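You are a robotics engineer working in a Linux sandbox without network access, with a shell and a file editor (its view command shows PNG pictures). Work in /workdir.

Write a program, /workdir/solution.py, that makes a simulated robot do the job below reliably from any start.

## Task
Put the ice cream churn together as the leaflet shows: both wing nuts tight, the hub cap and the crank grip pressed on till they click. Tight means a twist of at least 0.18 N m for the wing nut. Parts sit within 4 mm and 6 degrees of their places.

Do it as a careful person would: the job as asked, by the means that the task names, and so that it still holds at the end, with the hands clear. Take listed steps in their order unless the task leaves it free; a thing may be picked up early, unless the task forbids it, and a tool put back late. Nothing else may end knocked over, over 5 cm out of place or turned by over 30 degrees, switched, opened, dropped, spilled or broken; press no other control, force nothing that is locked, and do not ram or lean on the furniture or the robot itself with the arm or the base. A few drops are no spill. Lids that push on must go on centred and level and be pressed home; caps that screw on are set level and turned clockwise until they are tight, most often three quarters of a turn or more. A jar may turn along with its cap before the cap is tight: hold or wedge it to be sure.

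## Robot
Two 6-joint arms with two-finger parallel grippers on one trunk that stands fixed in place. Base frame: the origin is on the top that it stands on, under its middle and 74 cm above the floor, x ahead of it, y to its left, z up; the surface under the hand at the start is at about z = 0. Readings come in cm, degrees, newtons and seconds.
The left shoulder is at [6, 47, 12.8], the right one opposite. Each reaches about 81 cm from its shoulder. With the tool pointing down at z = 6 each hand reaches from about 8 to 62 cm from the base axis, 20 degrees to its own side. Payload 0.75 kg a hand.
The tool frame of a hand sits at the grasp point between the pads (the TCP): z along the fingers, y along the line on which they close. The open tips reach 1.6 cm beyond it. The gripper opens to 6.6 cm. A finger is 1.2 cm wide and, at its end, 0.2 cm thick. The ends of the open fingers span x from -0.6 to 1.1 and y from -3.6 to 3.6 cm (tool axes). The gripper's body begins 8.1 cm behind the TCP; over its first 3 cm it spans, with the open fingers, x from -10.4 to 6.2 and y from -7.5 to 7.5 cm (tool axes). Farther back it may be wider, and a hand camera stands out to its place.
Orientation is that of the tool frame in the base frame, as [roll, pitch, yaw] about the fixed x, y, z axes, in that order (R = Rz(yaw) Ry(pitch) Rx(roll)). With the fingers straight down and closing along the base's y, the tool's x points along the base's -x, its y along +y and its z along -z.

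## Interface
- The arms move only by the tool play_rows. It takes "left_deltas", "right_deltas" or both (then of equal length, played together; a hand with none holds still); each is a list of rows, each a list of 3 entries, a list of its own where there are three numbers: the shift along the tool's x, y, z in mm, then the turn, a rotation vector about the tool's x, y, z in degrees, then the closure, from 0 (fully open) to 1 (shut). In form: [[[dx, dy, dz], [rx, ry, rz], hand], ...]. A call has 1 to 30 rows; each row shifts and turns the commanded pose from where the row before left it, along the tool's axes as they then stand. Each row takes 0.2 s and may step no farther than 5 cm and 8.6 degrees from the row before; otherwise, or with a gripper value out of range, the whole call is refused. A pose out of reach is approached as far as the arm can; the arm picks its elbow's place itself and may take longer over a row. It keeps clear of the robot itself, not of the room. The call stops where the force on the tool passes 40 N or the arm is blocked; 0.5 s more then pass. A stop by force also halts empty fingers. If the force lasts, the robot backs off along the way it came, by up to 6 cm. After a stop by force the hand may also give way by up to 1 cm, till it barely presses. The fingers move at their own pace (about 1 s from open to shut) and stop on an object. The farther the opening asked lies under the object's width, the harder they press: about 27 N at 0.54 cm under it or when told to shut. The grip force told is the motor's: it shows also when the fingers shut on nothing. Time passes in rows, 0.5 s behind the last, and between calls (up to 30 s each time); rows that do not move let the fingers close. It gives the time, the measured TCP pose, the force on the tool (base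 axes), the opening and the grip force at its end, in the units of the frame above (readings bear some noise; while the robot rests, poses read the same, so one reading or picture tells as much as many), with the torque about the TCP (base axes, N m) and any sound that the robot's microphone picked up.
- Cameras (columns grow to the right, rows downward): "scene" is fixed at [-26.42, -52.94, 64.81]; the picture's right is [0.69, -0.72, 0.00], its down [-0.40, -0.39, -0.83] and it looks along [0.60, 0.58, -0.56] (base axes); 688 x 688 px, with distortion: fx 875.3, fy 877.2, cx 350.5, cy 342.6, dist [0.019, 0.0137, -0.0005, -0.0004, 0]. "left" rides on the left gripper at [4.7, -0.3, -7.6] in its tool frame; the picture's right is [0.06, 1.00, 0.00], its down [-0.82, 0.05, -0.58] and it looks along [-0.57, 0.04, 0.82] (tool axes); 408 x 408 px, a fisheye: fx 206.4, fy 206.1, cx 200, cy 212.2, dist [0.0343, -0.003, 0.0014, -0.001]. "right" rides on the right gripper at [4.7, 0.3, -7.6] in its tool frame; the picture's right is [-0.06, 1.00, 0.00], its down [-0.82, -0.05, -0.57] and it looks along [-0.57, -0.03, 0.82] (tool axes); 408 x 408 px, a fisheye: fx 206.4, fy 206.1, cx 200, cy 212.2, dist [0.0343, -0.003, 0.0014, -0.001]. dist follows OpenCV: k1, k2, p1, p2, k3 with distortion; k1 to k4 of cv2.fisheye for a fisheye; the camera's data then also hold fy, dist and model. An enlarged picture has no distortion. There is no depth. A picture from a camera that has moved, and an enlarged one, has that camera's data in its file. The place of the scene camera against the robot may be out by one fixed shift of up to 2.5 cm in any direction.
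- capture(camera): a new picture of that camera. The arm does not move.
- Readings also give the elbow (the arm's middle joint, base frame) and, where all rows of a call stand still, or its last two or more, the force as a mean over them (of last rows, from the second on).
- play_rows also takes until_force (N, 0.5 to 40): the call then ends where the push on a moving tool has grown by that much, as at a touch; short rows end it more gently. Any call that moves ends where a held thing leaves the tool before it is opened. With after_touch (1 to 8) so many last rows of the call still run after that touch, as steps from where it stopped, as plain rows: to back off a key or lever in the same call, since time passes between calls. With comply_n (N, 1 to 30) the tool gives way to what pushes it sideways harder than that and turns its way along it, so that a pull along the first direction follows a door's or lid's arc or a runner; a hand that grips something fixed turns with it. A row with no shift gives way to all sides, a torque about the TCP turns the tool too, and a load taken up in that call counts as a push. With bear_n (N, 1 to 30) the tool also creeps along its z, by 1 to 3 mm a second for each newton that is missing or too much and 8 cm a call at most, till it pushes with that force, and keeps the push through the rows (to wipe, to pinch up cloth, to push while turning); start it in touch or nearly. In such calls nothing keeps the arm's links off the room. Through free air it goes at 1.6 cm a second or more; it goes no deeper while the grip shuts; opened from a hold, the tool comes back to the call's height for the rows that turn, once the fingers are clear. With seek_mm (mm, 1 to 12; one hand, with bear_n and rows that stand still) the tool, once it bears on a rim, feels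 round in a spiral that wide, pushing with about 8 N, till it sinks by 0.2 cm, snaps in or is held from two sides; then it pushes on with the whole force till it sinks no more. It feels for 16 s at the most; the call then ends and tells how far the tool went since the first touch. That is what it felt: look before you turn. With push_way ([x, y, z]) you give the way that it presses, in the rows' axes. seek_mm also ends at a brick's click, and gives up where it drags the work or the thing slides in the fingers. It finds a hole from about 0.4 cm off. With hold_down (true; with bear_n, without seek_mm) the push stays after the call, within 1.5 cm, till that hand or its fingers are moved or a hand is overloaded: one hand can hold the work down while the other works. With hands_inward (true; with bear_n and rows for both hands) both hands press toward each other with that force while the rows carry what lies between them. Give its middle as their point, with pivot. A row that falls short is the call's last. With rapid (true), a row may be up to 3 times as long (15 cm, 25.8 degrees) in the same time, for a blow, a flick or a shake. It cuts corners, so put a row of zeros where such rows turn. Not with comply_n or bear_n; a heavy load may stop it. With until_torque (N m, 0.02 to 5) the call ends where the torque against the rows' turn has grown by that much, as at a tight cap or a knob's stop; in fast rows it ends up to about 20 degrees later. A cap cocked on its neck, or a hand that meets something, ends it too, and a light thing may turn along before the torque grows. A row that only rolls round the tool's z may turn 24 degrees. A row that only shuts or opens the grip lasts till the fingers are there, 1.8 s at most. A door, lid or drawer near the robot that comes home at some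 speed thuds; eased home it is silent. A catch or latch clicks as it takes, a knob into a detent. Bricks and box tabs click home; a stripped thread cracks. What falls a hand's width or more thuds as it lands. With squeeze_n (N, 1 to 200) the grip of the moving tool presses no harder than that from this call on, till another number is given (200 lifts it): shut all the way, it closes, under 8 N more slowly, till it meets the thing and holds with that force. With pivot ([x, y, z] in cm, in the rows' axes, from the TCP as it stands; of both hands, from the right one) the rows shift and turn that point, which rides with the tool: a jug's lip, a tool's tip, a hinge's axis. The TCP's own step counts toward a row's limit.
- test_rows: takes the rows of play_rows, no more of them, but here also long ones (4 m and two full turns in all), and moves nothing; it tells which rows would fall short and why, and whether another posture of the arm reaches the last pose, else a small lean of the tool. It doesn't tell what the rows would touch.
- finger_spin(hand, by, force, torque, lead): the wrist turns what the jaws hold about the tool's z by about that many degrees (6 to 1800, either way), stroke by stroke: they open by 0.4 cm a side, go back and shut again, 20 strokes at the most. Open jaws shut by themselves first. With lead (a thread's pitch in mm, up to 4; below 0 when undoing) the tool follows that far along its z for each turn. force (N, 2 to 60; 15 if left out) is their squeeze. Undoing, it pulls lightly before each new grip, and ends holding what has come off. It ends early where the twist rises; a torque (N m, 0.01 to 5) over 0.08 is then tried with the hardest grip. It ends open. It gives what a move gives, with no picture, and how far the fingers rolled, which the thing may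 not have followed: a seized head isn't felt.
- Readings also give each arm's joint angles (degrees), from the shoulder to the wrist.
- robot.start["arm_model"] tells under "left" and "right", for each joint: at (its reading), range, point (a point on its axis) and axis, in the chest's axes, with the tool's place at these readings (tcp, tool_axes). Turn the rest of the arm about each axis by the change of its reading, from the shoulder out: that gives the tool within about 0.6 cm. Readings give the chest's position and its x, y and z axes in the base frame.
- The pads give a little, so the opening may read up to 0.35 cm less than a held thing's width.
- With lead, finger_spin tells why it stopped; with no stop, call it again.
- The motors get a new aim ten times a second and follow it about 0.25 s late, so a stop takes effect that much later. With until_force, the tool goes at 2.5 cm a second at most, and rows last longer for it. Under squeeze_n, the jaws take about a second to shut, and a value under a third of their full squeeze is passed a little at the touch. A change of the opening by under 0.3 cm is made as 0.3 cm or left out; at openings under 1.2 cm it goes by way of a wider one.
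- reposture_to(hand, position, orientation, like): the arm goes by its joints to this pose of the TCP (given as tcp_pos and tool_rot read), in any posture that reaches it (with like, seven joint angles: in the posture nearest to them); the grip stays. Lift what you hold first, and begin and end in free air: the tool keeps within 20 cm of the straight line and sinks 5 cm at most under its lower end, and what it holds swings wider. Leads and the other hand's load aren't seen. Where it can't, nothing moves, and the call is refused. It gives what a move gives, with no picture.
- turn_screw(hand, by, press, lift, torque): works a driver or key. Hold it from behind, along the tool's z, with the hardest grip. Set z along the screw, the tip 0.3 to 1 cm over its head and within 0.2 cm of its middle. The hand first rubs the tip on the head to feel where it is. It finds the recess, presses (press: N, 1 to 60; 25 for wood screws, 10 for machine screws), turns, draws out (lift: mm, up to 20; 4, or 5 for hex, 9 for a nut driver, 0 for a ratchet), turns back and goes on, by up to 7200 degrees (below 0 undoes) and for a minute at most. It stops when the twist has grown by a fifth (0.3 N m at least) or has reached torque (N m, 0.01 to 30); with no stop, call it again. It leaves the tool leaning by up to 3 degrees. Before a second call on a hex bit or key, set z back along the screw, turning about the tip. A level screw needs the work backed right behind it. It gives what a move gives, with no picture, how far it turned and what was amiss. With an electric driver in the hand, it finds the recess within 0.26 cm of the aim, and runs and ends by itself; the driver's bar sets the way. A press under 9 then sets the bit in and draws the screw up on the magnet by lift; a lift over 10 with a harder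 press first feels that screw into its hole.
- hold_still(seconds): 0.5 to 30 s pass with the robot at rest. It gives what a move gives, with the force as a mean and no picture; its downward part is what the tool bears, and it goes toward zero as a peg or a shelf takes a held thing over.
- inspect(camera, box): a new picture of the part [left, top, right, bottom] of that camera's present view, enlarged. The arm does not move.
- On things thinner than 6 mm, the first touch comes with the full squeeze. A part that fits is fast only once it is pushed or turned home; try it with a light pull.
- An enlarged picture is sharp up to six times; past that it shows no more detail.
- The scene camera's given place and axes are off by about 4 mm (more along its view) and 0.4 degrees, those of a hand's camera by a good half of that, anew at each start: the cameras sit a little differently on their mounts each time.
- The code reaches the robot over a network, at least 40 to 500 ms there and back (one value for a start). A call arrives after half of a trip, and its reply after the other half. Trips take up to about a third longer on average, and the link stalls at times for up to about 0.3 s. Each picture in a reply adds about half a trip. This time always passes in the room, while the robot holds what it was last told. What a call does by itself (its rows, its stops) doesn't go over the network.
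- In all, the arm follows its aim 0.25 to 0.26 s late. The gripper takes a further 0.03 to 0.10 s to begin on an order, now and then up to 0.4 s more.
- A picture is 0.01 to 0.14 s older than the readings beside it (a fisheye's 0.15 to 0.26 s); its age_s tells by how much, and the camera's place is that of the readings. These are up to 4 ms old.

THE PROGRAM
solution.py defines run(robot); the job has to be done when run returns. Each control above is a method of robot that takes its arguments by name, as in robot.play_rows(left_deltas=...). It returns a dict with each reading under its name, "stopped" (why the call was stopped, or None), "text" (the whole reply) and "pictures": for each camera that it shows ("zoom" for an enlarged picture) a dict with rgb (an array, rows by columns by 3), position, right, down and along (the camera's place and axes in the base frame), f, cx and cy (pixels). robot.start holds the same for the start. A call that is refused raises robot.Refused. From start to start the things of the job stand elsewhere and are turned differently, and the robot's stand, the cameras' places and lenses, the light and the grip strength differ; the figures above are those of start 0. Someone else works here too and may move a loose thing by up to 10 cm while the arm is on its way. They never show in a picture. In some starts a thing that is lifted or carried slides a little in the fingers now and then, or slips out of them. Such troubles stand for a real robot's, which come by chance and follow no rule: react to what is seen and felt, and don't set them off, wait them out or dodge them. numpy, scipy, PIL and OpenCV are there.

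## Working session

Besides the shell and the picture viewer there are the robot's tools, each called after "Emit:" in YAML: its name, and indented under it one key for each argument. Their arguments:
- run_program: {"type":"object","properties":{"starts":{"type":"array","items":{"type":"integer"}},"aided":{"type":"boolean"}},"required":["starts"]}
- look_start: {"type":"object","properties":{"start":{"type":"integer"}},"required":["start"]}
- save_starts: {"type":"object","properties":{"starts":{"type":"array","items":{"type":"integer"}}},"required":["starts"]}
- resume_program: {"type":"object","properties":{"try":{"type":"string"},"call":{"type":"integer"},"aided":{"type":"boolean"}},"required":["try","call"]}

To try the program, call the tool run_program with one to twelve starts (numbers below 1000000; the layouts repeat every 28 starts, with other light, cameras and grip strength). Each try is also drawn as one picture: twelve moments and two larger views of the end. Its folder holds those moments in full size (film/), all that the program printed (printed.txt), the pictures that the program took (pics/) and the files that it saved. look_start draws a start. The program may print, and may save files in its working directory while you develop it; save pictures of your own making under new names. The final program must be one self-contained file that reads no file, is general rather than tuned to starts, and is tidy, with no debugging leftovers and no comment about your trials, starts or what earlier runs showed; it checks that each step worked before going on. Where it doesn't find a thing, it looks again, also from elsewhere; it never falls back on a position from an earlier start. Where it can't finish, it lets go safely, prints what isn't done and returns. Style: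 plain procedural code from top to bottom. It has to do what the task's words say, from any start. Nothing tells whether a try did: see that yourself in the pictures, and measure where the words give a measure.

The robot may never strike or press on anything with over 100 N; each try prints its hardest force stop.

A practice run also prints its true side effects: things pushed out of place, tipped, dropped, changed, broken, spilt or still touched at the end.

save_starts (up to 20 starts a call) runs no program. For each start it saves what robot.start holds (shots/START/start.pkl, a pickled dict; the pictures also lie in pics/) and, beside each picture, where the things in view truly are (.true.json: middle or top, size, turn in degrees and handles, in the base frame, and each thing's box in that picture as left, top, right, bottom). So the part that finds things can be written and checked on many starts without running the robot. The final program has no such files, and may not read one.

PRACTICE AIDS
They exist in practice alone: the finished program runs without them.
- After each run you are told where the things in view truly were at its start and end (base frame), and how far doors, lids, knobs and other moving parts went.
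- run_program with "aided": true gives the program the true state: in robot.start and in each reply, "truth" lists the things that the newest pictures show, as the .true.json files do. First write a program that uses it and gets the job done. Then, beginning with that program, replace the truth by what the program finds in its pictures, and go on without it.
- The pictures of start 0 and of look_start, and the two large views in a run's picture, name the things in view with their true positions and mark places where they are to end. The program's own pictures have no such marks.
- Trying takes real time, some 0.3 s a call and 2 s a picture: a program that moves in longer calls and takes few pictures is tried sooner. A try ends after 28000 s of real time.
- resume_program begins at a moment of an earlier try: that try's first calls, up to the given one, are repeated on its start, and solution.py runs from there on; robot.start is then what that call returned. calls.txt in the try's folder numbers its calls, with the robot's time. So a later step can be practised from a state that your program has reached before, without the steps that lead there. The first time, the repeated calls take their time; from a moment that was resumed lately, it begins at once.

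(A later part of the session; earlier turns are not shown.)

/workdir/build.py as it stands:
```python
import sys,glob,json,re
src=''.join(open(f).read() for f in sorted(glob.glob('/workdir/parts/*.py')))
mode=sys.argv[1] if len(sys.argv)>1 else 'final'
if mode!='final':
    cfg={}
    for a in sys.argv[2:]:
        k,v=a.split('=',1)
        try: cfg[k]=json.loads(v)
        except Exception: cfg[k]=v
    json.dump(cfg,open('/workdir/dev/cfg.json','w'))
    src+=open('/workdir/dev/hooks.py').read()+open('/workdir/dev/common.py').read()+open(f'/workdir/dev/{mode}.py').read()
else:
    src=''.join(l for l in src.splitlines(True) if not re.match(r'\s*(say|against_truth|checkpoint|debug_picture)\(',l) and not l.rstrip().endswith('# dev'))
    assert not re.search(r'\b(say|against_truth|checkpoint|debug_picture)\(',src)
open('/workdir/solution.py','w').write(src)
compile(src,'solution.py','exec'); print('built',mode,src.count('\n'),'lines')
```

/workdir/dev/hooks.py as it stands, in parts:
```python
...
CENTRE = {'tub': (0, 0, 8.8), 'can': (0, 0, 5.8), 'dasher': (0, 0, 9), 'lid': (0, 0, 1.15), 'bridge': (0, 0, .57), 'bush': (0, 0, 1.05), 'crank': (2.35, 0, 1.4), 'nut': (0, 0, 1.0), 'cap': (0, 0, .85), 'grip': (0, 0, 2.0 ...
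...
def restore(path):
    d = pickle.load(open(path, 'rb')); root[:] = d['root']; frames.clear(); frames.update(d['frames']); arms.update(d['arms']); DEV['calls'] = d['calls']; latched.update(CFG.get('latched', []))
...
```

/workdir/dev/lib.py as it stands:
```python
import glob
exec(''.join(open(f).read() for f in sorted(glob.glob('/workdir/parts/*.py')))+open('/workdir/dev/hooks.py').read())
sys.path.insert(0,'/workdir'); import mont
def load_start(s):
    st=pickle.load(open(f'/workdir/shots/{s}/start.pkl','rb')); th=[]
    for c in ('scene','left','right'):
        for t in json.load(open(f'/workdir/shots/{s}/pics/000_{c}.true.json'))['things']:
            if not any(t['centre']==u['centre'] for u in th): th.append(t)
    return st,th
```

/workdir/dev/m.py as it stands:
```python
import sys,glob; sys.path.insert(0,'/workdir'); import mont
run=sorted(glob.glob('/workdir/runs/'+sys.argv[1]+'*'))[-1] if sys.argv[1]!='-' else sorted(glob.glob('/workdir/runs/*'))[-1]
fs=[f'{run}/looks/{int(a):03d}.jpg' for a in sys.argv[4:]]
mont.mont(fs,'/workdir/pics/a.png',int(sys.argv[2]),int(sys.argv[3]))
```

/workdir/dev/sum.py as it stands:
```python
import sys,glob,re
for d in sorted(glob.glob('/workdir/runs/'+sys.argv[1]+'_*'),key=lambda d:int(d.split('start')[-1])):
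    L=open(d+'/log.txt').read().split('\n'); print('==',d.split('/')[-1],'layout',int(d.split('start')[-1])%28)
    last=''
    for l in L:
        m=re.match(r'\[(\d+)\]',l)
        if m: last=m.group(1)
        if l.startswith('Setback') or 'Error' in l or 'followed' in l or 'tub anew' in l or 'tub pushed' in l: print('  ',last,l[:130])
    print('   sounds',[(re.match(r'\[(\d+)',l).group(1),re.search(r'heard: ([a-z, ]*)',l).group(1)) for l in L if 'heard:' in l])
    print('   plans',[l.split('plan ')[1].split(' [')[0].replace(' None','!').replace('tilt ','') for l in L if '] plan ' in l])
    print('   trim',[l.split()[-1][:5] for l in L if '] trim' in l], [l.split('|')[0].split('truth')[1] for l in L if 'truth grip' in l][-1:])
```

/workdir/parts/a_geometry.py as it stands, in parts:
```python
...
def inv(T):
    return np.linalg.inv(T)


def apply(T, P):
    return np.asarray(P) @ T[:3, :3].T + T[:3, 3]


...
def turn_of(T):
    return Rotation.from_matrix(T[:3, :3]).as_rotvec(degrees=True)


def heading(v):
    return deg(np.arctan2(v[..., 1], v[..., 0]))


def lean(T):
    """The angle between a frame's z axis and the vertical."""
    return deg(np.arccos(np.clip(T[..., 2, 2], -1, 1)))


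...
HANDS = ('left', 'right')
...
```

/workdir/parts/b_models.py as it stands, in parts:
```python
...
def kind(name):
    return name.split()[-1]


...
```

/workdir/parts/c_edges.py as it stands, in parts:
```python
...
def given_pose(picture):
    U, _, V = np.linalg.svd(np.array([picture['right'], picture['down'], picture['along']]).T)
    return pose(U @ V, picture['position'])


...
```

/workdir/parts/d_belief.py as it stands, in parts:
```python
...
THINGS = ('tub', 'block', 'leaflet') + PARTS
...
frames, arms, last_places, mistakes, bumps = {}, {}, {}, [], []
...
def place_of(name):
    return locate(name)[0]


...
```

Emit:
resume_program:
  try: "048_start114"
  call: 871
  aided: true

```text
start 114: the program ran to its end; ended at 1308 s after 126 calls; force stops 0; side effects: none; picture: runs/049_start114/film.png
truly, at the start (base frame, cm): churn tub middle [25.1, 25.5, 8.8], turned 92.0 degrees; freezer can middle [21.5, 62.5, 5.8], turned 155.0 degrees; dasher middle [31.7, 44.4, 9.0], turned 77.0 degrees; can lid middle [12.3, 32.4, 1.2], turned 90.0 degrees; churn bridge middle [44.0, -1.3, 0.6], turned -91.0 degrees; brass bush middle [42.8, 35.5, 1.1], turned -171.0 degrees; churn crank middle [13.5, -6.0, 1.4], turned 109.0 degrees; wing nut middle [43.0, 17.2, 0.8], turned 156.0 degrees; wing nut middle [30.8, 3.6, 0.8], turned -170.0 degrees; hub cap middle [49.3, 12.9, 0.9], turned 103.0 degrees; crank grip middle [28.6, 9.3, 1.2], turned -8.0 degrees; dasher block middle [41.8, 49.5, 1.2], turned -90.0 degrees; square pump jar middle [39.8, -38.0, 5.3], turned -84.0 degrees; pump stand middle [32.3, -55.0, 1.5], turned -90.0 degrees; dosing cup middle [28.3, -36.0, 2.6], turned -90.0 degrees; pump barrel middle [39.8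, -69.0, 6.1], turned -90.0 degrees
truly, at the end (base frame, cm): churn tub middle [25.3, 25.6, 8.8], turned 91.0 degrees; freezer can middle [25.3, 25.5, 7.6], turned 64.0 degrees; can lid middle [25.4, 25.6, 13.9], turned 143.0 degrees; churn bridge middle [25.3, 25.6, 16.2], turned -89.0 degrees; brass bush middle [25.4, 25.6, 16.8], turned 160.0 degrees; churn crank middle [25.3, 27.9, 19.2], turned 91.0 degrees; wing nut middle [25.1, 33.8, 17.8], turned 88.0 degrees; wing nut middle [25.5, 17.4, 17.8], turned -163.0 degrees; hub cap middle [25.4, 25.6, 20.1], turned 67.0 degrees; crank grip middle [25.3, 30.6, 20.6], turned -141.0 degrees; pump barrel middle [39.8, -69.0, 6.1], turned -90.0 degrees; pump stand middle [32.3, -55.0, 1.5], turned -90.0 degrees; pump plunger middle [39.8, -78.5, 6.0], turned -90.0 degrees; drying block middle [39.8, -76.0, 1.7], turned -90.0 degrees
```

```bash
cd /workdir; grep -v " pic " runs/049_start114/log.txt | cut -c1-190 | head -50; python build.py xr
```

```text
[871] plan grip left tilt -30 None at [-0.05  0.    2.81] 
[887]   held 2.34
[901]    lined [ 0.12 -0.14 -0.08]
[905]    lined [ 0.04 -0.03  0.07]
[906]    sink 1.80 [0.06 0.13 0.12] 4.79
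[907]    sink 1.20 [-0.12 -0.   -0.02] 1.91
[908]    sink 0.60 [-0.13  0.04 -0.11] 1.14
[909]    sink -0.00 [0.07 0.14 0.08] 5.14
[910]    sink -0.25 [0.19 0.23 0.19] 9.76
[910]   stopped at -0.056840389426796145
[910]    truth grip [25.9, 30.8, 20.2] yaw -151.0 tilt 7 | belief-truth [-0.15  0.13 -0.02] yaw -137 tilt 4.6
[917]   seated? grip [-0.06 -0.06  0.18] lean 0.6 turn 4.2
[917] == checkpoint grip on sim 1209 s, real 1489 s
[917] stance left (np.float64(-128.67657137011543), 0) -90
[925]   seated? grip [-0.02 -0.02  0.21] lean 0.5 turn 4.5
[929]    sink 0.00 [ 0.03 -0.04  0.  ] 2.83
[930]    sink -0.25 [ 0.03 -0.    0.2 ] 4.03
[931]    press 4 [-0.02  0.12 -0.12] 6.74
[932]    press 6 [-0.02  0.12 -0.15] 9.14
[933]    press 8 [ 0.    0.12 -0.18] 10.78
[934]    press 10 [ 0.02  0.13 -0.21] 13.97
[935]    press 12 [ 0.03  0.13 -0.23] 14.22
[936]    press 14 [ 0.03  0.15 -0.27] 17.94
[937] play_rows stopped: None ['heard: pop'] {}
[937]    press 16 [ 0.11  0.25 -0.41] 16.07
[938] play_rows stopped: None ['heard: snap'] {}
[938]    press 18 [ 0.17  0.34 -0.57] 21.5
[945]   seated? grip [-0.   -0.   -0.14] lean 5.6 turn 5.0
[945] pressed {'grip'} [-0.   -0.   -0.14] [ 4.91 -0.57 18.21] 7.592028718306103
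[945]    truth grip [25.9, 30.8, 20.3] yaw -142.0 tilt 8 | belief-truth [ 0.02 -0.03 -0.07] yaw -135 tilt 7.7
[945]    truth crank [25.6, 28.0, 19.1] yaw 86.0 tilt 8 | belief-truth [-0.03 -0.07  0.06] yaw 86 tilt 2.6
[945]    truth grip [25.9, 30.8, 20.3] yaw -142.0 tilt 8 | belief-truth [ 0.02 -0.03 -0.07] yaw -135 tilt 7.7
[945] stance left (np.float64(-137.60706971122647), 0) -90
[952]   seated? cap [ 0.06 -0.01  0.1 ] lean 1.1 turn -2.9
[955]    sink 0.00 [0.03 0.02 0.06] 4.51
[956]    sink -0.25 [0.06 0.01 0.29] 12.44
[957]    press 4 [0. 0. 0.] 12.57
[958]    press 6 [ 0.01 -0.   -0.01] 12.78
[959]    press 8 [-0.01  0.01 -0.01] 13.98
[960]    press 10 [-0.02  0.   -0.02] 14.46
[961]    press 12 [-0.03  0.   -0.03] 17.65
[962]    press 14 [-0.05 -0.01 -0.04] 18.21
[963] play_rows stopped: None ['heard: snap'] {}
[963]    press 16 [-0.06  0.02 -0.12] 21.11
[970]   seated? cap [ 0.03 -0.03 -0.04] lean 0.1 turn -4.8
[970] pressed {'grip', 'cap'} [ 0.03 -0.03 -0.04] [-0.06 -0.08 19.26] 0.08531799738971785
[970]    truth cap [25.4, 25.6, 20.1] yaw 62.0 tilt 0 | belief-truth [-0.02 -0.03  0.01] yaw -49 tilt 0.2
[970]    truth crank [25.6, 27.9, 19.1] yaw 85.0 tilt 2 | belief-truth [-0.01  0.05  0.03] yaw 85 tilt 2.6
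[970]    truth grip [25.8, 30.6, 20.5] yaw -143.0 tilt 2 | belief-truth [ 0.04  0.06 -0.01] yaw -134 tilt 2.5
[970] trim -6.359802204689396
built xr 2422 lines
```

Emit:
run_program:
  starts: [119,120,121,122,123,124,125,126,127,142]

```text
start 119: the program ran to its end; ended at 1574 s after 1063 calls; force stops 0; side effects: none; picture: runs/050_start119/film.png
truly, at the start (base frame, cm): churn tub middle [14.2, 15.9, 8.8], turned -65.0 degrees; freezer can middle [19.5, 61.6, 5.8], turned -10.0 degrees; dasher middle [30.5, 32.0, 9.0], turned -43.0 degrees; can lid middle [29.6, 53.3, 1.2], turned 38.0 degrees; churn bridge middle [41.8, -3.1, 0.6], turned 115.0 degrees; brass bush middle [33.2, 62.8, 1.1], turned 179.0 degrees; churn crank middle [40.0, 34.1, 1.4], turned 52.0 degrees; wing nut middle [48.3, 19.3, 0.8], turned -159.0 degrees; wing nut middle [26.8, 41.7, 0.8], turned -93.0 degrees; hub cap middle [22.7, -14.9, 0.9], turned -157.0 degrees; crank grip middle [40.5, 16.0, 1.2], turned -51.0 degrees; dasher block middle [41.8, 49.5, 1.2], turned -90.0 degrees; square pump jar middle [39.8, -38.0, 5.3], turned -84.0 degrees; pump stand middle [32.3, -55.0, 1.5], turned -90.0 degrees; dosing cup middle [28.3, -36.0, 2.6], turned -90.0 degrees; ice cream churn leaflet middle [62.6, 24.1, 13.3], turned -91.0 degrees
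truly, at the end (base frame, cm): churn tub middle [14.1, 15.9, 8.8], turned -66.0 degrees; freezer can middle [14.0, 15.9, 7.6], turned 159.0 degrees; can lid middle [14.0, 15.9, 14.0], turned -61.0 degrees; churn bridge middle [14.0, 15.9, 16.2], turned 114.0 degrees; brass bush middle [14.0, 15.9, 16.8], turned 82.0 degrees; churn crank middle [15.0, 13.7, 19.2], turned -66.0 degrees; wing nut middle [10.8, 23.4, 17.8], turned 11.0 degrees; wing nut middle [17.5, 8.4, 17.8], turned -63.0 degrees; hub cap middle [14.0, 15.9, 20.1], turned -40.0 degrees; crank grip middle [16.1, 11.2, 20.5], turned 139.0 degrees; pump barrel middle [39.8, -69.0, 6.1], turned -90.0 degrees; pump stand middle [32.3, -55.0, 1.5], turned -90.0 degrees; pump plunger middle [39.8, -78.5, 6.0], turned -90.0 degrees; drying block middle [39.8, -76.0, 1.7], turned -90.0 degrees
Setback with the can: stopped in row 4 (left hand): the held thing left the tool; the commanded pose is now the measured one.
The churn is together.

start 120: the program ran to its end; ended at 2529 s after 1008 calls; force stops 0; side effects: none; picture: runs/050_start120/film.png
truly, at the start (base frame, cm): churn tub middle [26.7, -6.2, 8.8], turned -90.0 degrees; freezer can middle [17.7, 30.4, 5.8], turned 61.0 degrees; dasher middle [42.0, 2.8, 9.0], turned 97.0 degrees; can lid middle [12.2, 12.4, 1.2], turned 11.0 degrees; churn bridge middle [41.4, -25.2, 0.6], turned -72.0 degrees; brass bush middle [19.7, 21.4, 1.1], turned 158.0 degrees; churn crank middle [10.4, 3.3, 1.4], turned 158.0 degrees; wing nut middle [43.5, -8.4, 0.8], turned -105.0 degrees; wing nut middle [23.0, -24.9, 0.8], turned -28.0 degrees; hub cap middle [36.5, -6.0, 0.9], turned -133.0 degrees; crank grip middle [10.7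, -8.6, 1.2], turned 1.0 degrees; dasher block middle [36.8, 19.5, 1.2], turned -90.0 degrees; pump collar middle [32.8, -59.0, 1.7], turned -90.0 degrees; square pump jar middle [34.8, -68.0, 5.3], turned -84.0 degrees; ice cream churn leaflet middle [58.0, -7.9, 13.3], turned -91.0 degrees; dosing cup middle [23.3, -66.0, 2.6], turned -90.0 degrees
truly, at the end (base frame, cm): churn tub middle [26.9, -6.4, 8.8], turned -86.0 degrees; freezer can middle [26.6, -6.9, 8.0], turned 109.0 degrees; dasher middle [42.0, 2.8, 9.0], turned 97.0 degrees; can lid middle [12.2, 12.4, 1.2], turned 11.0 degrees; churn bridge middle [41.4, -25.2, 0.6], turned -72.0 degrees; brass bush middle [19.7, 21.4, 1.1], turned 158.0 degrees; churn crank middle [10.4, 3.3, 1.4], turned 158.0 degrees; wing nut middle [43.5, -8.4, 0.8], turned -105.0 degrees; wing nut middle [23.0, -24.9, 0.8], turned -28.0 degrees; hub cap middle [36.5, -6.0, 0.9], turned -133.0 degrees; crank grip middle [10.7, -8.6, 1.2], turned 1.0 degrees; dosing cup middle [23.3, -66.0, 2.6], turned -90.0 degrees; pump stand middle [27.3, -85.0, 1.5], turned -90.0 degrees; square pump jar middle [34.8, -68.0, 5.3], turned -84.0 degrees; pump collar middle [32.8, -59.0, 1.7], turned -90.0 degrees
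Setback with the can: the can is not as it was.
Setback with the can: the can does not go in.
Setback with the can: the can does not go in.
Setback with the can: stopped in row 8 (left hand): the held thing left the tool; the commanded pose is now the measured one.
Setback with the can: the can is nowhere to be seen.
Setback with the can: no grasp leads the can to its place.
Setback with the can: no grasp leads the can to its place.
Setback with the can: no grasp leads the can to its place.
Setback with the can: no grasp leads the can to its place.
Setback with the can: the can is nowhere to be seen.
Setback with the can: no grasp leads the can to its place.
Setback with the can: no grasp leads the can to its place.
Not done: can, dasher, lid, bridge, bush, first nut, second nut, crank, cap, grip.

start 121: the program ran to its end; ended at 1203 s after 869 calls; force stops 0; side effects: none; picture: runs/050_start121/film.png
truly, at the start (base frame, cm): churn tub middle [16.5, 2.6, 8.8], turned 97.0 degrees; freezer can middle [33.3, 6.9, 5.8], turned 8.0 degrees; dasher middle [29.1, 14.8, 9.0], turned 10.0 degrees; can lid middle [16.6, 25.6, 1.2], turned 65.0 degrees; churn bridge middle [43.7, -24.7, 0.6], turned 107.0 degrees; brass bush middle [14.4, 17.0, 1.1], turned -81.0 degrees; churn crank middle [14.2, -33.9, 1.4], turned 145.0 degrees; wing nut middle [28.0, 22.4, 0.8], turned -69.0 degrees; wing nut middle [26.2, -14.2, 0.8], turned 0.0 degrees; hub cap middle [6.6, -13.1, 0.9], turned 166.0 degrees; crank grip middle [34.2, -2.6, 1.2], turned -20.0 degrees; dasher block middle [36.8, 29.5, 1.2], turned -90.0 degrees; pump collar middle [32.8, -49.0, 1.7], turned -90.0 degrees
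truly, at the end (base frame, cm): churn tub middle [16.5, 2.6, 8.8], turned 97.0 degrees; freezer can middle [16.5, 2.7, 7.6], turned -32.0 degrees; can lid middle [16.5, 2.7, 13.9], turned 58.0 degrees; churn bridge middle [16.5, 2.7, 16.2], turned 97.0 degrees; brass bush middle [16.5, 2.6, 16.8], turned -93.0 degrees; churn crank middle [16.8, 0.3, 19.1], turned -83.0 degrees; wing nut middle [15.5, 10.8, 17.8], turned -66.0 degrees; wing nut middle [17.4, -5.5, 17.8], turned 97.0 degrees; hub cap middle [16.5, 2.6, 20.1], turned 160.0 degrees; crank grip middle [17.1, -2.4, 20.5], turned 122.0 degrees; pump stand middle [27.3, -75.0, 1.5], turned -90.0 degrees; dosing cup middle [23.3, -56.0, 2.6], turned -90.0 degrees; square pump jar middle [34.8, -58.0, 5.3], turned -84.0 degrees; pump barrel middle [34.8, -89.0, 6.1], turned -90.0 degrees; pump collar middle [32.8, -49.0, 1.7], turned -90.0 degrees; pump plunger middle [34.8, -98.5, 6.0], turned -90.0 degrees
The churn is together.

start 122: the program ran to its end; ended at 1432 s after 1076 calls; force stops 0; side effects: none; picture: runs/050_start122/film.png
truly, at the start (base frame, cm): churn tub middle [36.4, -8.7, 8.8], turned -155.0 degrees; freezer can middle [38.8, 33.5, 5.8], turned 156.0 degrees; dasher middle [31.4, 19.0, 9.0], turned -79.0 degrees; can lid middle [19.3, -4.9, 1.2], turned -82.0 degrees; churn bridge middle [46.3, -36.9, 0.6], turned 115.0 degrees; brass bush middle [20.9, 22.2, 1.1], turned 66.0 degrees; churn crank middle [15.1, -19.3, 1.4], turned 66.0 degrees; wing nut middle [21.2, 16.8, 0.8], turned 31.0 degrees; wing nut middle [22.7, -24.2, 0.8], turned -90.0 degrees; hub cap middle [25.6, -46.0, 0.9], turned 20.0 degrees; crank grip middle [46.8, -22.9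, 1.2], turned -142.0 degrees; pump collar middle [37.8, -59.0, 1.7], turned -90.0 degrees; dasher block middle [41.8, 19.5, 1.2], turned -90.0 degrees; square pump jar middle [39.8, -68.0, 5.3], turned -84.0 degrees; dosing cup middle [28.3, -66.0, 2.6], turned -90.0 degrees; ice cream churn leaflet middle [62.7, -5.0, 13.3], turned -90.0 degrees
truly, at the end (base frame, cm): churn tub middle [36.6, -8.7, 8.8], turned -152.0 degrees; freezer can middle [36.5, -8.8, 7.6], turned 70.0 degrees; dasher middle [36.5, -8.8, 11.2], turned -152.0 degrees; can lid middle [36.5, -8.8, 13.9], turned -83.0 degrees; churn bridge middle [36.7, -8.8, 16.2], turned -152.0 degrees; brass bush middle [36.6, -8.8, 16.8], turned 150.0 degrees; churn crank middle [38.7, -7.7, 19.2], turned 30.0 degrees; wing nut middle [43.9, -4.9, 17.8], turned -54.0 degrees; wing nut middle [29.3, -12.5, 17.8], turned -166.0 degrees; hub cap middle [36.7, -8.8, 20.1], turned -66.0 degrees; crank grip middle [41.1, -6.3, 20.6], turned -128.0 degrees; dosing cup middle [28.3, -66.0, 2.6], turned -90.0 degrees; pump stand middle [32.3, -85.0, 1.5], turned -90.0 degrees; square pump jar middle [39.8, -68.0, 5.3], turned -84.0 degrees; pump collar middle [37.8, -59.0, 1.7], turned -90.0 degrees; pump barrel middle [39.8, -99.0, 6.1], turned -90.0 degrees
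Setback with the can: the can is not as it was.
Setback with the lid: the lid is not as it was.
Setback with the grip: the grip is not as it was.
The churn is together.

start 123: the program ran to its end; ended at 1650 s after 1041 calls; force stops 0; side effects: none; picture: runs/050_start123/film.png
truly, at the start (base frame, cm): churn tub middle [23.7, 21.4, 8.8], turned -18.0 degrees; freezer can middle [17.6, 59.7, 5.8], turned 4.0 degrees; dasher middle [40.0, 22.0, 9.0], turned -40.0 degrees; can lid middle [40.7, 33.8, 1.2], turned -116.0 degrees; churn bridge middle [17.5, -9.9, 0.6], turned -34.0 degrees; brass bush middle [17.7, 36.3, 1.1], turned 107.0 degrees; churn crank middle [46.7, -4.4, 1.4], turned -148.0 degrees; wing nut middle [37.4, -3.8, 0.8], turned -153.0 degrees; wing nut middle [45.5, 6.6, 0.8], turned 158.0 degrees; hub cap middle [33.3, -8.3, 0.9], turned 166.0 degrees; crank grip middle [11.1, 4.6, 1.2], turned -162.0 degrees; square pump jar middle [39.8, -38.0, 5.3], turned -84.0 degrees; pump stand middle [32.3, -55.0, 1.5], turned -90.0 degrees; dosing cup middle [28.3, -36.0, 2.6], turned -90.0 degrees; dasher block middle [41.8, 49.5, 1.2], turned -90.0 degrees; ice cream churn leaflet middle [62.7, 25.0, 13.3], turned -90.0 degrees
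truly, at the end (base frame, cm): churn tub middle [23.6, 21.4, 8.8], turned -19.0 degrees; freezer can middle [23.7, 21.4, 7.6], turned -100.0 degrees; can lid middle [23.8, 21.4, 13.9], turned -146.0 degrees; churn bridge middle [23.6, 21.4, 16.2], turned -19.0 degrees; brass bush middle [23.6, 21.4, 16.8], turned 87.0 degrees; churn crank middle [21.4, 22.2, 19.1], turned 159.0 degrees; wing nut middle [15.9, 24.1, 17.8], turned 58.0 degrees; wing nut middle [31.4, 18.8, 17.8], turned -105.0 degrees; hub cap middle [23.6, 21.4, 20.1], turned -179.0 degrees; crank grip middle [18.8, 23.1, 20.5], turned 26.0 degrees; pump barrel middle [39.8, -69.0, 6.1], turned -90.0 degrees; pump stand middle [32.3, -55.0, 1.5], turned -90.0 degrees; pump plunger middle [39.8, -78.5, 6.0], turned -90.0 degrees; drying block middle [39.8, -76.0, 1.7], turned -90.0 degrees
The churn is together.

start 124: the program ran to its end; ended at 1388 s after 1062 calls; force stops 0; side effects: none; picture: runs/050_start124/film.png
truly, at the start (base frame, cm): churn tub middle [18.1, -0.9, 8.8], turned -16.0 degrees; freezer can middle [44.1, 10.3, 5.8], turned -179.0 degrees; dasher middle [14.7, 28.7, 9.0], turned -5.0 degrees; can lid middle [31.4, 21.1, 1.2], turned -120.0 degrees; churn bridge middle [35.1, -25.4, 0.6], turned -106.0 degrees; brass bush middle [34.3, 12.6, 1.1], turned 160.0 degrees; churn crank middle [25.5, -25.8, 1.4], turned -52.0 degrees; wing nut middle [14.0, -25.0, 0.8], turned 114.0 degrees; wing nut middle [17.0, -39.9, 0.8], turned 20.0 degrees; hub cap middle [41.1, -9.8, 0.9], turned 173.0 degrees; crank grip middle [43.3, -4.8, 1.2], turned -147.0 degrees; pump collar middle [37.8, -54.0, 1.7], turned -90.0 degrees; dasher block middle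 [41.8, 24.5, 1.2], turned -90.0 degrees; dosing cup middle [28.3, -61.0, 2.6], turned -90.0 degrees; square pump jar middle [39.8, -63.0, 5.3], turned -84.0 degrees
truly, at the end (base frame, cm): churn tub middle [18.0, -0.9, 8.8], turned -18.0 degrees; freezer can middle [17.9, -0.8, 7.6], turned 161.0 degrees; dasher middle [17.9, -0.9, 11.2], turned -18.0 degrees; can lid middle [17.8, -0.9, 14.0], turned -147.0 degrees; churn bridge middle [17.9, -0.9, 16.2], turned -18.0 degrees; brass bush middle [17.9, -0.9, 16.8], turned 133.0 degrees; churn crank middle [20.2, -1.5, 19.1], turned -17.0 degrees; wing nut middle [25.8, -3.4, 17.8], turned 73.0 degrees; wing nut middle [10.2, 1.6, 17.8], turned 175.0 degrees; hub cap middle [18.0, -0.8, 20.1], turned -173.0 degrees; crank grip middle [22.8, -2.3, 20.5], turned 157.0 degrees; dosing cup middle [28.3, -61.0, 2.6], turned -90.0 degrees; pump stand middle [32.3, -80.0, 1.5], turned -90.0 degrees; square pump jar middle [39.8, -63.0, 5.3], turned -84.0 degrees; pump collar middle [37.8, -54.0, 1.7], turned -90.0 degrees; pump barrel middle [39.8, -94.0, 6.1], turned -90.0 degrees
Setback with the second nut: the second nut is not as it was.
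The churn is together.

start 125: the program ran to its end; ended at 1420 s after 1024 calls; force stops 0; side effects: none; picture: runs/050_start125/film.png
truly, at the start (base frame, cm): churn tub middle [34.5, -0.7, 8.8], turned 174.0 degrees; freezer can middle [24.3, 39.9, 5.8], turned 51.0 degrees; dasher middle [22.7, 16.7, 9.0], turned -146.0 degrees; can lid middle [31.5, 16.5, 1.2], turned -108.0 degrees; churn bridge middle [29.1, -42.5, 0.6], turned 162.0 degrees; brass bush middle [28.2, 26.8, 1.1], turned -10.0 degrees; churn crank middle [41.3, -20.2, 1.4], turned 124.0 degrees; wing nut middle [36.2, -11.8, 0.8], turned 171.0 degrees; wing nut middle [19.6, -3.8, 0.8], turned -144.0 degrees; hub cap middle [17.0, -12.5, 0.9], turned 99.0 degrees; crank grip middle [12.0, -26.1, 1.2], turned -151.0 degrees; pump collar middle [37.8, -54.0, 1.7], turned -90.0 degrees; square pump jar middle [39.8, -63.0, 5.3], turned -84.0 degrees; dosing cup middle [28.3, -61.0, 2.6], turned -90.0 degrees; dasher block middle [41.8, 24.5, 1.2], turned -90.0 degrees; ice cream churn leaflet middle [62.7, 0.0, 13.3], turned -90.0 degrees
truly, at the end (base frame, cm): churn tub middle [34.8, -1.1, 8.8], turned 173.0 degrees; freezer can middle [34.9, -1.1, 7.6], turned 24.0 degrees; can lid middle [34.9, -1.0, 13.9], turned -153.0 degrees; churn bridge middle [34.9, -1.1, 16.2], turned -7.0 degrees; brass bush middle [34.8, -1.1, 16.8], turned -91.0 degrees; churn crank middle [32.5, -0.8, 19.1], turned 171.0 degrees; wing nut middle [26.7, -0.1, 17.8], turned 86.0 degrees; wing nut middle [43.0, -2.0, 17.8], turned 165.0 degrees; hub cap middle [34.8, -1.1, 20.1], turned 120.0 degrees; crank grip middle [29.8, -0.4, 20.5], turned -158.0 degrees; dosing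 cup middle [28.3, -61.0, 2.6], turned -90.0 degrees; pump stand middle [32.3, -80.0, 1.5], turned -90.0 degrees; square pump jar middle [39.8, -63.0, 5.3], turned -84.0 degrees; pump collar middle [37.8, -54.0, 1.7], turned -90.0 degrees; pump barrel middle [39.8, -94.0, 6.1], turned -90.0 degrees
The churn is together.

start 126: the program ran to its end; ended at 2603 s after 1811 calls; force stops 0; side effects: none; picture: runs/050_start126/film.png
truly, at the start (base frame, cm): churn tub middle [17.8, -5.9, 8.8], turned -153.0 degrees; freezer can middle [31.2, 16.9, 5.8], turned -148.0 degrees; dasher middle [29.7, 32.7, 9.0], turned 44.0 degrees; can lid middle [34.8, -16.8, 1.2], turned 47.0 degrees; churn bridge middle [48.3, -4.6, 0.6], turned -91.0 degrees; brass bush middle [17.3, 7.7, 1.1], turned -112.0 degrees; churn crank middle [30.4, -35.1, 1.4], turned 51.0 degrees; wing nut middle [43.1, -26.8, 0.8], turned 95.0 degrees; wing nut middle [38.6, -2.0, 0.8], turned 116.0 degrees; hub cap middle [23.5, -22.5, 0.9], turned -135.0 degrees; crank grip middle [60.7, -27.7, 1.2], turned -148.0 degrees; dasher block middle [41.8, 19.5, 1.2], turned -90.0 degrees; ice cream churn leaflet middle [62.0, -0.5, 13.3], turned -89.0 degrees
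truly, at the end (base frame, cm): churn tub middle [17.8, -5.9, 8.8], turned -153.0 degrees; freezer can middle [17.7, -6.0, 7.6], turned -175.0 degrees; can lid middle [17.7, -5.9, 14.0], turned 75.0 degrees; churn bridge middle [17.8, -6.0, 16.2], turned -153.0 degrees; brass bush middle [17.8, -6.0, 16.8], turned 157.0 degrees; churn crank middle [19.9, -4.9, 19.1], turned 26.0 degrees; wing nut middle [10.5, -9.7, 17.8], turned 103.0 degrees; wing nut middle [25.1, -2.1, 17.8], turned 163.0 degrees; hub cap middle [17.8, -6.0, 20.1], turned -114.0 degrees; crank grip middle [22.3, -3.7, 20.5], turned -139.0 degrees; dosing cup middle [28.3, -66.0, 2.6], turned -90.0 degrees; pump stand middle [32.3, -85.0, 1.5], turned -90.0 degrees; square pump jar middle [39.8, -68.0, 5.3], turned -84.0 degrees; pump collar middle [37.8, -59.0, 1.7], turned -90.0 degrees; pump barrel middle [39.8, -99.0, 6.1], turned -90.0 degrees
Setback with the crank: stopped in row 7 (right hand): the held thing left the tool; the commanded pose is now the measured one.
Setback with the crank: stopped in row 7 (right hand): the held thing left the tool; the commanded pose is now the measured one.
Setback with the crank: the crank is not as it was.
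Setback with the crank: the crank cannot be set down as it is held.
Setback with the crank: the crank is not as it was.
The churn is together.

start 127: the program ran to its end; ended at 2051 s after 1458 calls; force stops 0; side effects: none; picture: runs/050_start127/film.png
truly, at the start (base frame, cm): churn tub middle [27.0, 3.3, 8.8], turned -90.0 degrees; freezer can middle [11.2, 9.8, 5.8], turned 7.0 degrees; dasher middle [45.5, 35.4, 9.0], turned -167.0 degrees; can lid middle [21.0, 34.8, 1.2], turned 106.0 degrees; churn bridge middle [30.1, -39.3, 0.6], turned 162.0 degrees; brass bush middle [42.5, 9.2, 1.1], turned 167.0 degrees; churn crank middle [11.4, -15.1, 1.4], turned -74.0 degrees; wing nut middle [37.0, 8.0, 0.8], turned 62.0 degrees; wing nut middle [31.9, -17.7, 0.8], turned 17.0 degrees; hub cap middle [40.6, -1.1, 0.9], turned 48.0 degrees; crank grip middle [23.3, -14.2, 1.2], turned -118.0 degrees; dasher block middle [36.8, 24.5, 1.2], turned -90.0 degrees; ice cream churn leaflet middle [57.7, 0.0, 13.3], turned -90.0 degrees; pump collar middle [32.8, -54.0, 1.7], turned -90.0 degrees
truly, at the end (base frame, cm): churn tub middle [27.0, 3.3, 8.8], turned -90.0 degrees; freezer can middle [27.0, 3.2, 7.6], turned 21.0 degrees; can lid middle [27.1, 3.1, 13.9], turned 50.0 degrees; churn bridge middle [27.0, 3.3, 16.2], turned -90.0 degrees; brass bush middle [27.1, 3.2, 16.8], turned 130.0 degrees; churn crank middle [27.1, 5.6, 19.1], turned 91.0 degrees; wing nut middle [27.0, 11.5, 17.8], turned 124.0 degrees; wing nut middle [27.0, -4.9, 17.8], turned 76.0 degrees; hub cap middle [27.1, 3.2, 20.1], turned 24.0 degrees; crank grip middle [27.1, 8.3, 20.5], turned -84.0 degrees; dosing cup middle [23.3, -61.0, 2.6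], turned -90.0 degrees; pump stand middle [27.3, -80.0, 1.5], turned -90.0 degrees; square pump jar middle [34.8, -63.0, 5.3], turned -84.0 degrees; pump collar middle [32.8, -54.0, 1.7], turned -90.0 degrees; pump barrel middle [34.8, -94.0, 6.1], turned -90.0 degrees
Setback with the crank: stopped in row 7 (left hand): the held thing left the tool; the commanded pose is now the measured one.
Setback with the crank: the crank is not as it was.
Setback with the crank: the crank is not as it was.
The churn is together.

start 142: the program ran to its end; ended at 1440 s after 1012 calls; force stops 0; side effects: none; picture: runs/050_start142/film.png
truly, at the start (base frame, cm): churn tub middle [25.1, 25.5, 8.8], turned 92.0 degrees; freezer can middle [21.5, 62.5, 5.8], turned 155.0 degrees; dasher middle [31.7, 44.4, 9.0], turned 77.0 degrees; can lid middle [12.3, 32.4, 1.2], turned 90.0 degrees; churn bridge middle [44.0, -1.3, 0.6], turned -91.0 degrees; brass bush middle [42.8, 35.5, 1.1], turned -171.0 degrees; churn crank middle [13.5, -6.0, 1.4], turned 109.0 degrees; wing nut middle [43.0, 17.2, 0.8], turned 156.0 degrees; wing nut middle [30.8, 3.6, 0.8], turned -170.0 degrees; hub cap middle [49.3, 12.9, 0.9], turned 103.0 degrees; crank grip middle [28.6, 9.3, 1.2], turned -8.0 degrees; square pump jar middle [39.8, -38.0, 5.3], turned -84.0 degrees; pump stand middle [32.3, -55.0, 1.5], turned -90.0 degrees; dosing cup middle [28.3, -36.0, 2.6], turned -90.0 degrees; dasher block middle [41.8, 49.5, 1.2], turned -90.0 degrees; pump barrel middle [39.8, -69.0, 6.1], turned -90.0 degrees
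truly, at the end (base frame, cm): churn tub middle [25.1, 25.6, 8.8], turned 93.0 degrees; freezer can middle [25.1, 25.5, 7.6], turned 59.0 degrees; can lid middle [25.2, 25.4, 13.9], turned 134.0 degrees; churn bridge middle [25.2, 25.5, 16.2], turned -87.0 degrees; brass bush middle [25.2, 25.5, 16.8], turned 158.0 degrees; churn crank middle [25.0, 27.8, 19.2], turned 92.0 degrees; wing nut middle [24.7, 33.8, 17.8], turned 95.0 degrees; wing nut middle [25.6, 17.4, 17.8], turned 143.0 degrees; hub cap middle [25.2, 25.4, 20.1], turned 79.0 degrees; crank grip middle [24.9, 30.5, 20.6], turned 111.0 degrees; pump barrel middle [39.8, -69.0, 6.1], turned -90.0 degrees; pump stand middle [32.3, -55.0, 1.5], turned -90.0 degrees; pump plunger middle [39.8, -78.5, 6.0], turned -90.0 degrees; drying block middle [39.8, -76.0, 1.7], turned -90.0 degrees
Setback with the first nut: the first nut cannot be set down as it is held.
The churn is together.
```

```bash
cd /workdir; python dev/sum.py 050 | grep -v plans | cut -c1-200
```

```text
== 050_start119 layout 7
   101 Setback with the can: stopped in row 4 (left hand): the held thing left the tool; the commanded pose is now the measured one.
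   sounds [('923', 'snap'), ('1001', 'pop'), ('1002', 'snap'), ('1003', 'snap')]
   trim ['5.378', '0.476'] []
== 050_start120 layout 8
   59 Setback with the can: the can is not as it was.
   153 Setback with the can: the can does not go in.
   290 Setback with the can: the can does not go in.
   296 Setback with the can: stopped in row 8 (left hand): the held thing left the tool; the commanded pose is now the measured one.
   452 Setback with the can: the can is nowhere to be seen.
   524 Setback with the can: no grasp leads the can to its place.
   569 Setback with the can: no grasp leads the can to its place.
   684 Setback with the can: no grasp leads the can to its place.
   733 Setback with the can: no grasp leads the can to its place.
   879 Setback with the can: the can is nowhere to be seen.
   927 Setback with the can: no grasp leads the can to its place.
   1006 Setback with the can: no grasp leads the can to its place.
   sounds []
   trim [] []
== 050_start121 layout 9
   sounds [('782', 'snap'), ('860', 'snap')]
   trim ['0.112'] []
== 050_start122 layout 10
   76 Setback with the can: the can is not as it was.
   238 Setback with the lid: the lid is not as it was.
   936 Setback with the grip: the grip is not as it was.
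   sounds [('922', 'snap'), ('1042', 'snap, pop'), ('1065', 'snap')]
   trim ['1.737'] []
== 050_start123 layout 11
   sounds [('966', 'snap'), ('1033', 'snap')]
   trim ['-1.70'] []
== 050_start124 layout 12
   617 Setback with the second nut: the second nut is not as it was.
   sounds [('927', 'snap'), ('1032', 'snap')]
   trim ['-4.37', '0.732'] []
== 050_start125 layout 13
   sounds [('895', 'snap'), ('961', 'pop'), ('962', 'snap'), ('990', 'snap')]
   trim ['-3.48', '-1.25'] []
== 050_start126 layout 14
   865 Setback with the crank: stopped in row 7 (right hand): the held thing left the tool; the commanded pose is now the measured one.
   1034 Setback with the crank: stopped in row 7 (right hand): the held thing left the tool; the commanded pose is now the measured one.
   1204 Setback with the crank: the crank is not as it was.
   1364 Setback with the crank: the crank cannot be set down as it is held.
   1393 Setback with the crank: the crank is not as it was.
   sounds [('1656', 'snap'), ('1773', 'pop'), ('1774', 'snap'), ('1800', 'snap')]
   trim ['-1.18'] []
== 050_start127 layout 15
   712 Setback with the crank: stopped in row 7 (left hand): the held thing left the tool; the commanded pose is now the measured one.
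   892 Setback with the crank: the crank is not as it was.
   1054 Setback with the crank: the crank is not as it was.
   sounds [('1328', 'snap'), ('1449', 'snap')]
   trim ['0.594'] []
== 050_start142 layout 2
   387 Setback with the first nut: the first nut cannot be set down as it is held.
   sounds [('894', 'snap'), ('984', 'snap')]
   trim ['-8.40', '-0.64'] []
```

```bash
cd /workdir; cp -r parts parts_bak_050; L=runs/050_start120/log.txt; awk -F'[][]' '/^Setback/ || ($2>=45 && $2<=160)' $L | cut -c1-170 | head -100
```

```text
[45]   recognise right camera [68.  19.2  0.5] cap 0.00
[45]   pic 28
[50]   pic 29 left camera f206 tub 0.71 block 0.72 crank 0.75
[51]   recognise left camera [31.2  1.2  0.5] cap 0.00
[51]   pic 30
[52]   recognise left camera [31.6  5.6  0.5] cap 0.00
[52]   pic 31
[53]   recognise left camera [38.  -8.4  0.5] cap 0.68
[53]   pic 32
[53] missing []
[53] == checkpoint survey sim 100 s, real 129 s
[53] plan can left tilt 28 None at [0.28 0.   9.77] 
[58]   pic 33 left camera f206 tub 0.73 block 0.60 can 0.30
[58]   pic 34 left camera f722 block 0.80 can 0.26
[58]   pic 35 scene f5154 can 0.61
[59]   pic 36 left camera f206 can 0.68
[59]   caught up can 0.6800482541096753
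Setback with the can: the can is not as it was.
[61] plan can left tilt 28 None at [0.28 0.   9.77] 
[66]   pic 37 left camera f206 tub 0.75 block 0.58 can 0.69
[66]   pic 38 left camera f732 can 0.79 block 0.83
[66]   pic 39 scene f5150 can 0.04
[70]   pic 40 left camera f206 tub 0.74 can 0.70 block 0.52
[70]   pic 41 left camera f613 can 0.80 block 0.62
[75]   held 5.81
[78]   pic 42 left camera f206 can 0.75
[78]   pic 43 left camera f494 can 0.79
[78]   pic 44 scene f5157 can 0.06
[79]   pic 45 scene f3601 tub 0.72
[83]   pic 46 scene f3601 tub 0.67
[86]   pic 47 left camera f206 tub 0.52 can 0.76
[86]   pic 48 left camera f641 can 0.80 tub 0.35
[86]   pic 49 scene f5179 tub 0.59 can 0.06
[89]    lined [0.03 0.07 0.18]
[90]    sink 7.75 [ 0.04 -0.03  0.05] 0.16
[91]    sink 7.15 [ 0.02 -0.08 -0.03] -0.09
[92]    sink 6.55 [ 0.01 -0.07 -0.01] -0.47
[93]    sink 5.95 [ 0.07 -0.02 -0.02] -0.45
[94]    sink 5.35 [ 0.06 -0.06 -0.05] -0.67
[95]    sink 4.75 [ 0.08 -0.04  0.07] -0.58
[96]    sink 4.15 [ 0.06 -0.02 -0.02] -0.91
[97]    sink 3.55 [ 0.06 -0.1   0.14] -0.46
[98]    sink 2.95 [0.06 0.   0.  ] -0.93
[99]    sink 2.35 [0.04 0.03 0.2 ] 2.47
[100]    sink 1.75 [ 0.18 -0.23  0.83] 9.36
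[101]    felt round 2.5783682227752305 -> 2.408713371514464
[101]   stopped at 2.408713371514464
[103]   pic 50 scene f3601 tub 0.65
[106]   pic 51 left camera f206 tub 0.51 can 0.78
[106]   pic 52 left camera f641 can 0.79 tub 0.43
[106]   pic 53 scene f5146 tub 0.58 can 0.09
[109]    lined [-0.07 -0.1   0.02]
[113]    lined [ 0.01 -0.02 -0.  ]
[114]    sink 2.16 [ 0.14 -0.09  0.44] 4.83
[115]    felt round 2.600640411446795 -> 2.530178858268691
[115]   stopped at 2.530178858268691
[117]   pic 54 scene f3601 tub 0.66
[120]   pic 55 left camera f206 tub 0.44 can 0.78
[120]   pic 56 left camera f689 can 0.81 tub 0.55
[120]   pic 57 scene f5146 tub 0.59 can 0.12
[123]    lined [ 0.11 -0.1   0.05]
[127]    lined [ 0.02 -0.02 -0.02]
[128]    sink 2.28 [ 0.06 -0.05  0.37] 0.37
[129]    felt round 2.6475534528922946 -> 2.5125637263681675
[129]   stopped at 2.5125637263681675
[131]   pic 58 scene f3601 tub 0.68
[134]   pic 59 left camera f206 tub 0.39 can 0.76
[134]   pic 60 left camera f723 can 0.80 tub 0.57
[134]   pic 61 scene f5135 tub 0.62 can 0.17
[137]    lined [ 0.03 -0.07  0.04]
[138]    sink 2.26 [ 0.04 -0.03  0.39] -1.31
[139]    felt round 2.651810230664468 -> 2.5979961214353935
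[139]   stopped at 2.5979961214353935
[141]   pic 62 scene f3601 tub 0.67
[144]   pic 63 left camera f206 tub 0.38 can 0.77
[144]   pic 64 left camera f748 can 0.82 tub 0.26
[144]   pic 65 scene f5135 tub 0.59 can 0.10
[147]    lined [ 0.01 -0.16 -0.08]
[151]    lined [-0.04  0.02 -0.2 ]
[152]    sink 2.35 [ 0.03 -0.07  0.32] 2.15
[153]    felt round 2.67281288157662 -> 2.559780609397995
[153]   stopped at 2.559780609397995
Setback with the can: the can does not go in.
[154]   opening 5.74
[158]   pic 66 left camera f206 can 0.78
[158]   pic 67 left camera f497 can 0.83
[158]   pic 68 scene f5135 can 0.30
Setback with the can: the can does not go in.
Setback with the can: stopped in row 8 (left hand): the held thing left the tool; the commanded pose is now the measured one.
Setback with the can: the can is nowhere to be seen.
Setback with the can: no grasp leads the can to its place.
Setback with the can: no grasp leads the can to its place.
Setback with the can: no grasp leads the can to its place.
Setback with the can: no grasp leads the can to its place.
Setback with the can: the can is nowhere to be seen.
Setback with the can: no grasp leads the can to its place.
Setback with the can: no grasp leads the can to its place.
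```

View /workdir/runs/050_start120/film.png

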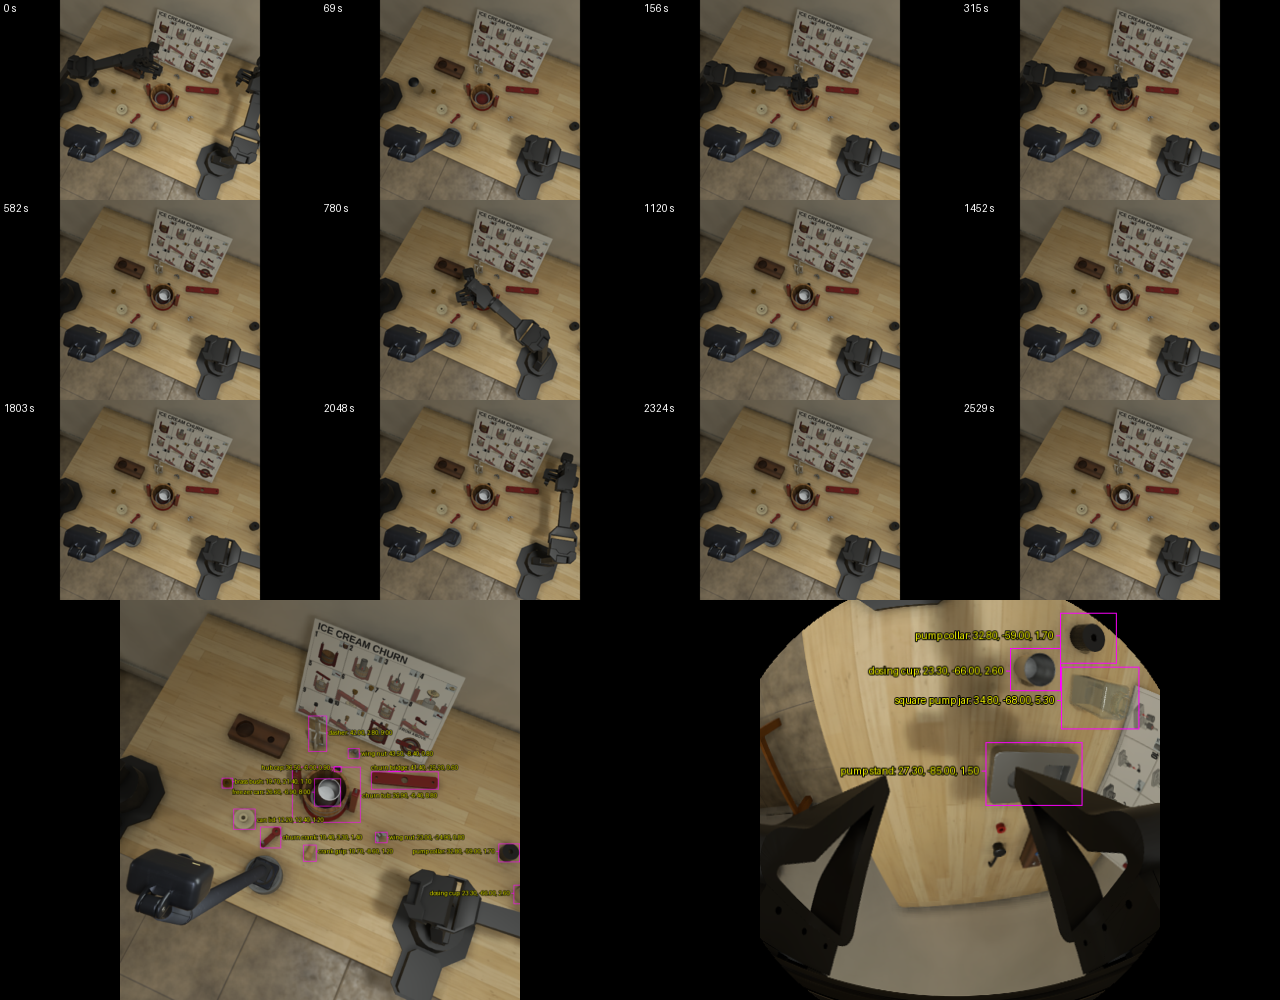

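```bash
cd /workdir; L=runs/050_start120/log.txt; awk -F'[][]' '($2<=44)' $L | cut -c1-170 | grep -v "\]   pic [0-9]*$" | head -60; python dev/m.py 050_start120 4 400 1 2 3 4 5 6 7 8 33 35 39 47; python - <<'EOF'
exec(open('/workdir/dev/lib.py').read())
restore('/workdir/runs/050_start120/ck_survey.pkl')
for n in THINGS: print(n, apply(place_of(n), CENTRE[kind(n)]), '%.0f %.1f'%(heading(place_of(n)[:3,0]), lean(place_of(n))))
print(place_of('scene')[:3,3], frames['scene']['lens']['position'], turn_of(inv(given_pose(frames['scene']['lens']))@place_of('scene')))
for h in HANDS: print(h, arms[h]['errors'], place_of(h+' stand')[:3,3])
EOF
```

```text
[1]   recognise scene [27.89 -7.    9.26] tub 0.74
[1]   pic 2 left camera f206 left fingers 0.80 tub 0.58
[1]   pic 3 right camera f206 right fingers 0.81
[8]   pic 4 left camera f206 tub 0.61
[9]   pic 5 left camera f206 tub 0.62
[12]   pic 6 left camera f206 tub 0.68
[13]   pic 7 left camera f206 tub 0.68
[17]   pic 8 right camera f206 tub 0.73
[18]   pic 9 right camera f206 tub 0.74
[21]   pic 10 right camera f206 tub 0.74
[22]   pic 11 right camera f206 tub 0.74
[24]   pic 12 scene f858 tub 0.74
[25]   recognise scene [38.   16.93  1.28] block 0.76
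[26]   recognise scene [ 42.8  -27.64   0.11] bridge 0.84
[27]   recognise scene [19.07 28.16  5.7 ] can 0.69
[28]   recognise scene [43.17  0.25  9.24] dasher 0.66
[29]   recognise scene [14.   0.   0.5] crank 0.74
[30]   recognise scene [13.6 10.4  0.5] lid 0.72
[31]   recognise scene [ 11.2 -10.8   0.5] grip 0.67
[32]   recognise scene [21.2 19.2  0.5] bush 0.76
[33]   recognise scene [ 45.2 -10.8   0.5] first nut 0.61
[34]   recognise scene [ 24.4 -27.2   0.5] second nut 0.62
[35]   recognise scene [41.6 52.   0.5] cap 0.00
[36]   recognise scene [ 35.2 -62.    0.5] cap 0.00
[40]   pic 25 right camera f206 tub 0.76 bridge 0.78 block 0.79 crank 0.74
[43]   pic 26 right camera f206 tub 0.72 bridge 0.63 block 0.74 crank 0.76
[44]   recognise right camera [ 20.  -38.8   0.5] cap 0.00
Setback with the can: the can is not as it was.
Setback with the can: the can does not go in.
Setback with the can: the can does not go in.
Setback with the can: stopped in row 8 (left hand): the held thing left the tool; the commanded pose is now the measured one.
Setback with the can: the can is nowhere to be seen.
Setback with the can: no grasp leads the can to its place.
Setback with the can: no grasp leads the can to its place.
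Setback with the can: no grasp leads the can to its place.
Setback with the can: no grasp leads the can to its place.
Setback with the can: the can is nowhere to be seen.
Setback with the can: no grasp leads the can to its place.
Setback with the can: no grasp leads the can to its place.
Not done: can, dasher, lid, bridge, bush, first nut, second nut, crank, cap, grip.
tub [27.46 -8.04  8.72] 90 0.4
block [37.73 17.73  1.18] 90 0.1
leaflet [ 59.54 -12.34  13.3 ] -92 0.0
can [18.68 28.69  5.81] 3 0.1
dasher [42.8   0.92  9.  ] 7 0.2
lid [13.04 10.67  1.15] 1 0.1
bridge [ 42.12 -27.03   0.57] 108 0.1
bush [20.63 19.71  1.05] 12 0.1
first nut [ 44.27 -10.3    0.78] -105 90.2
second nut [ 23.71 -26.69   0.78] -28 92.7
crank [11.18  1.53  1.39] 158 0.1
cap [38.15 -8.45  0.86] 8 0.2
grip [ 11.41 -10.38   1.21] -89 85.4
[-12.63 -24.95 137.57] [-12.6  -24.39 138.3 ] [-0.18  0.1  -0.  ]
left [ 0.67  1.1  -2.83 -2.21 -1.89 -1.42  0.   -1.18 -0.15 -0.3  -0.05 -0.  ] [-0.21  1.44 -1.07]
right [-1.84 -1.68  0.85  4.02  0.24  2.07  0.    0.85 -0.08  0.18 -0.04  0.  ] [ 0.43 -1.59 -0.3 ]
```

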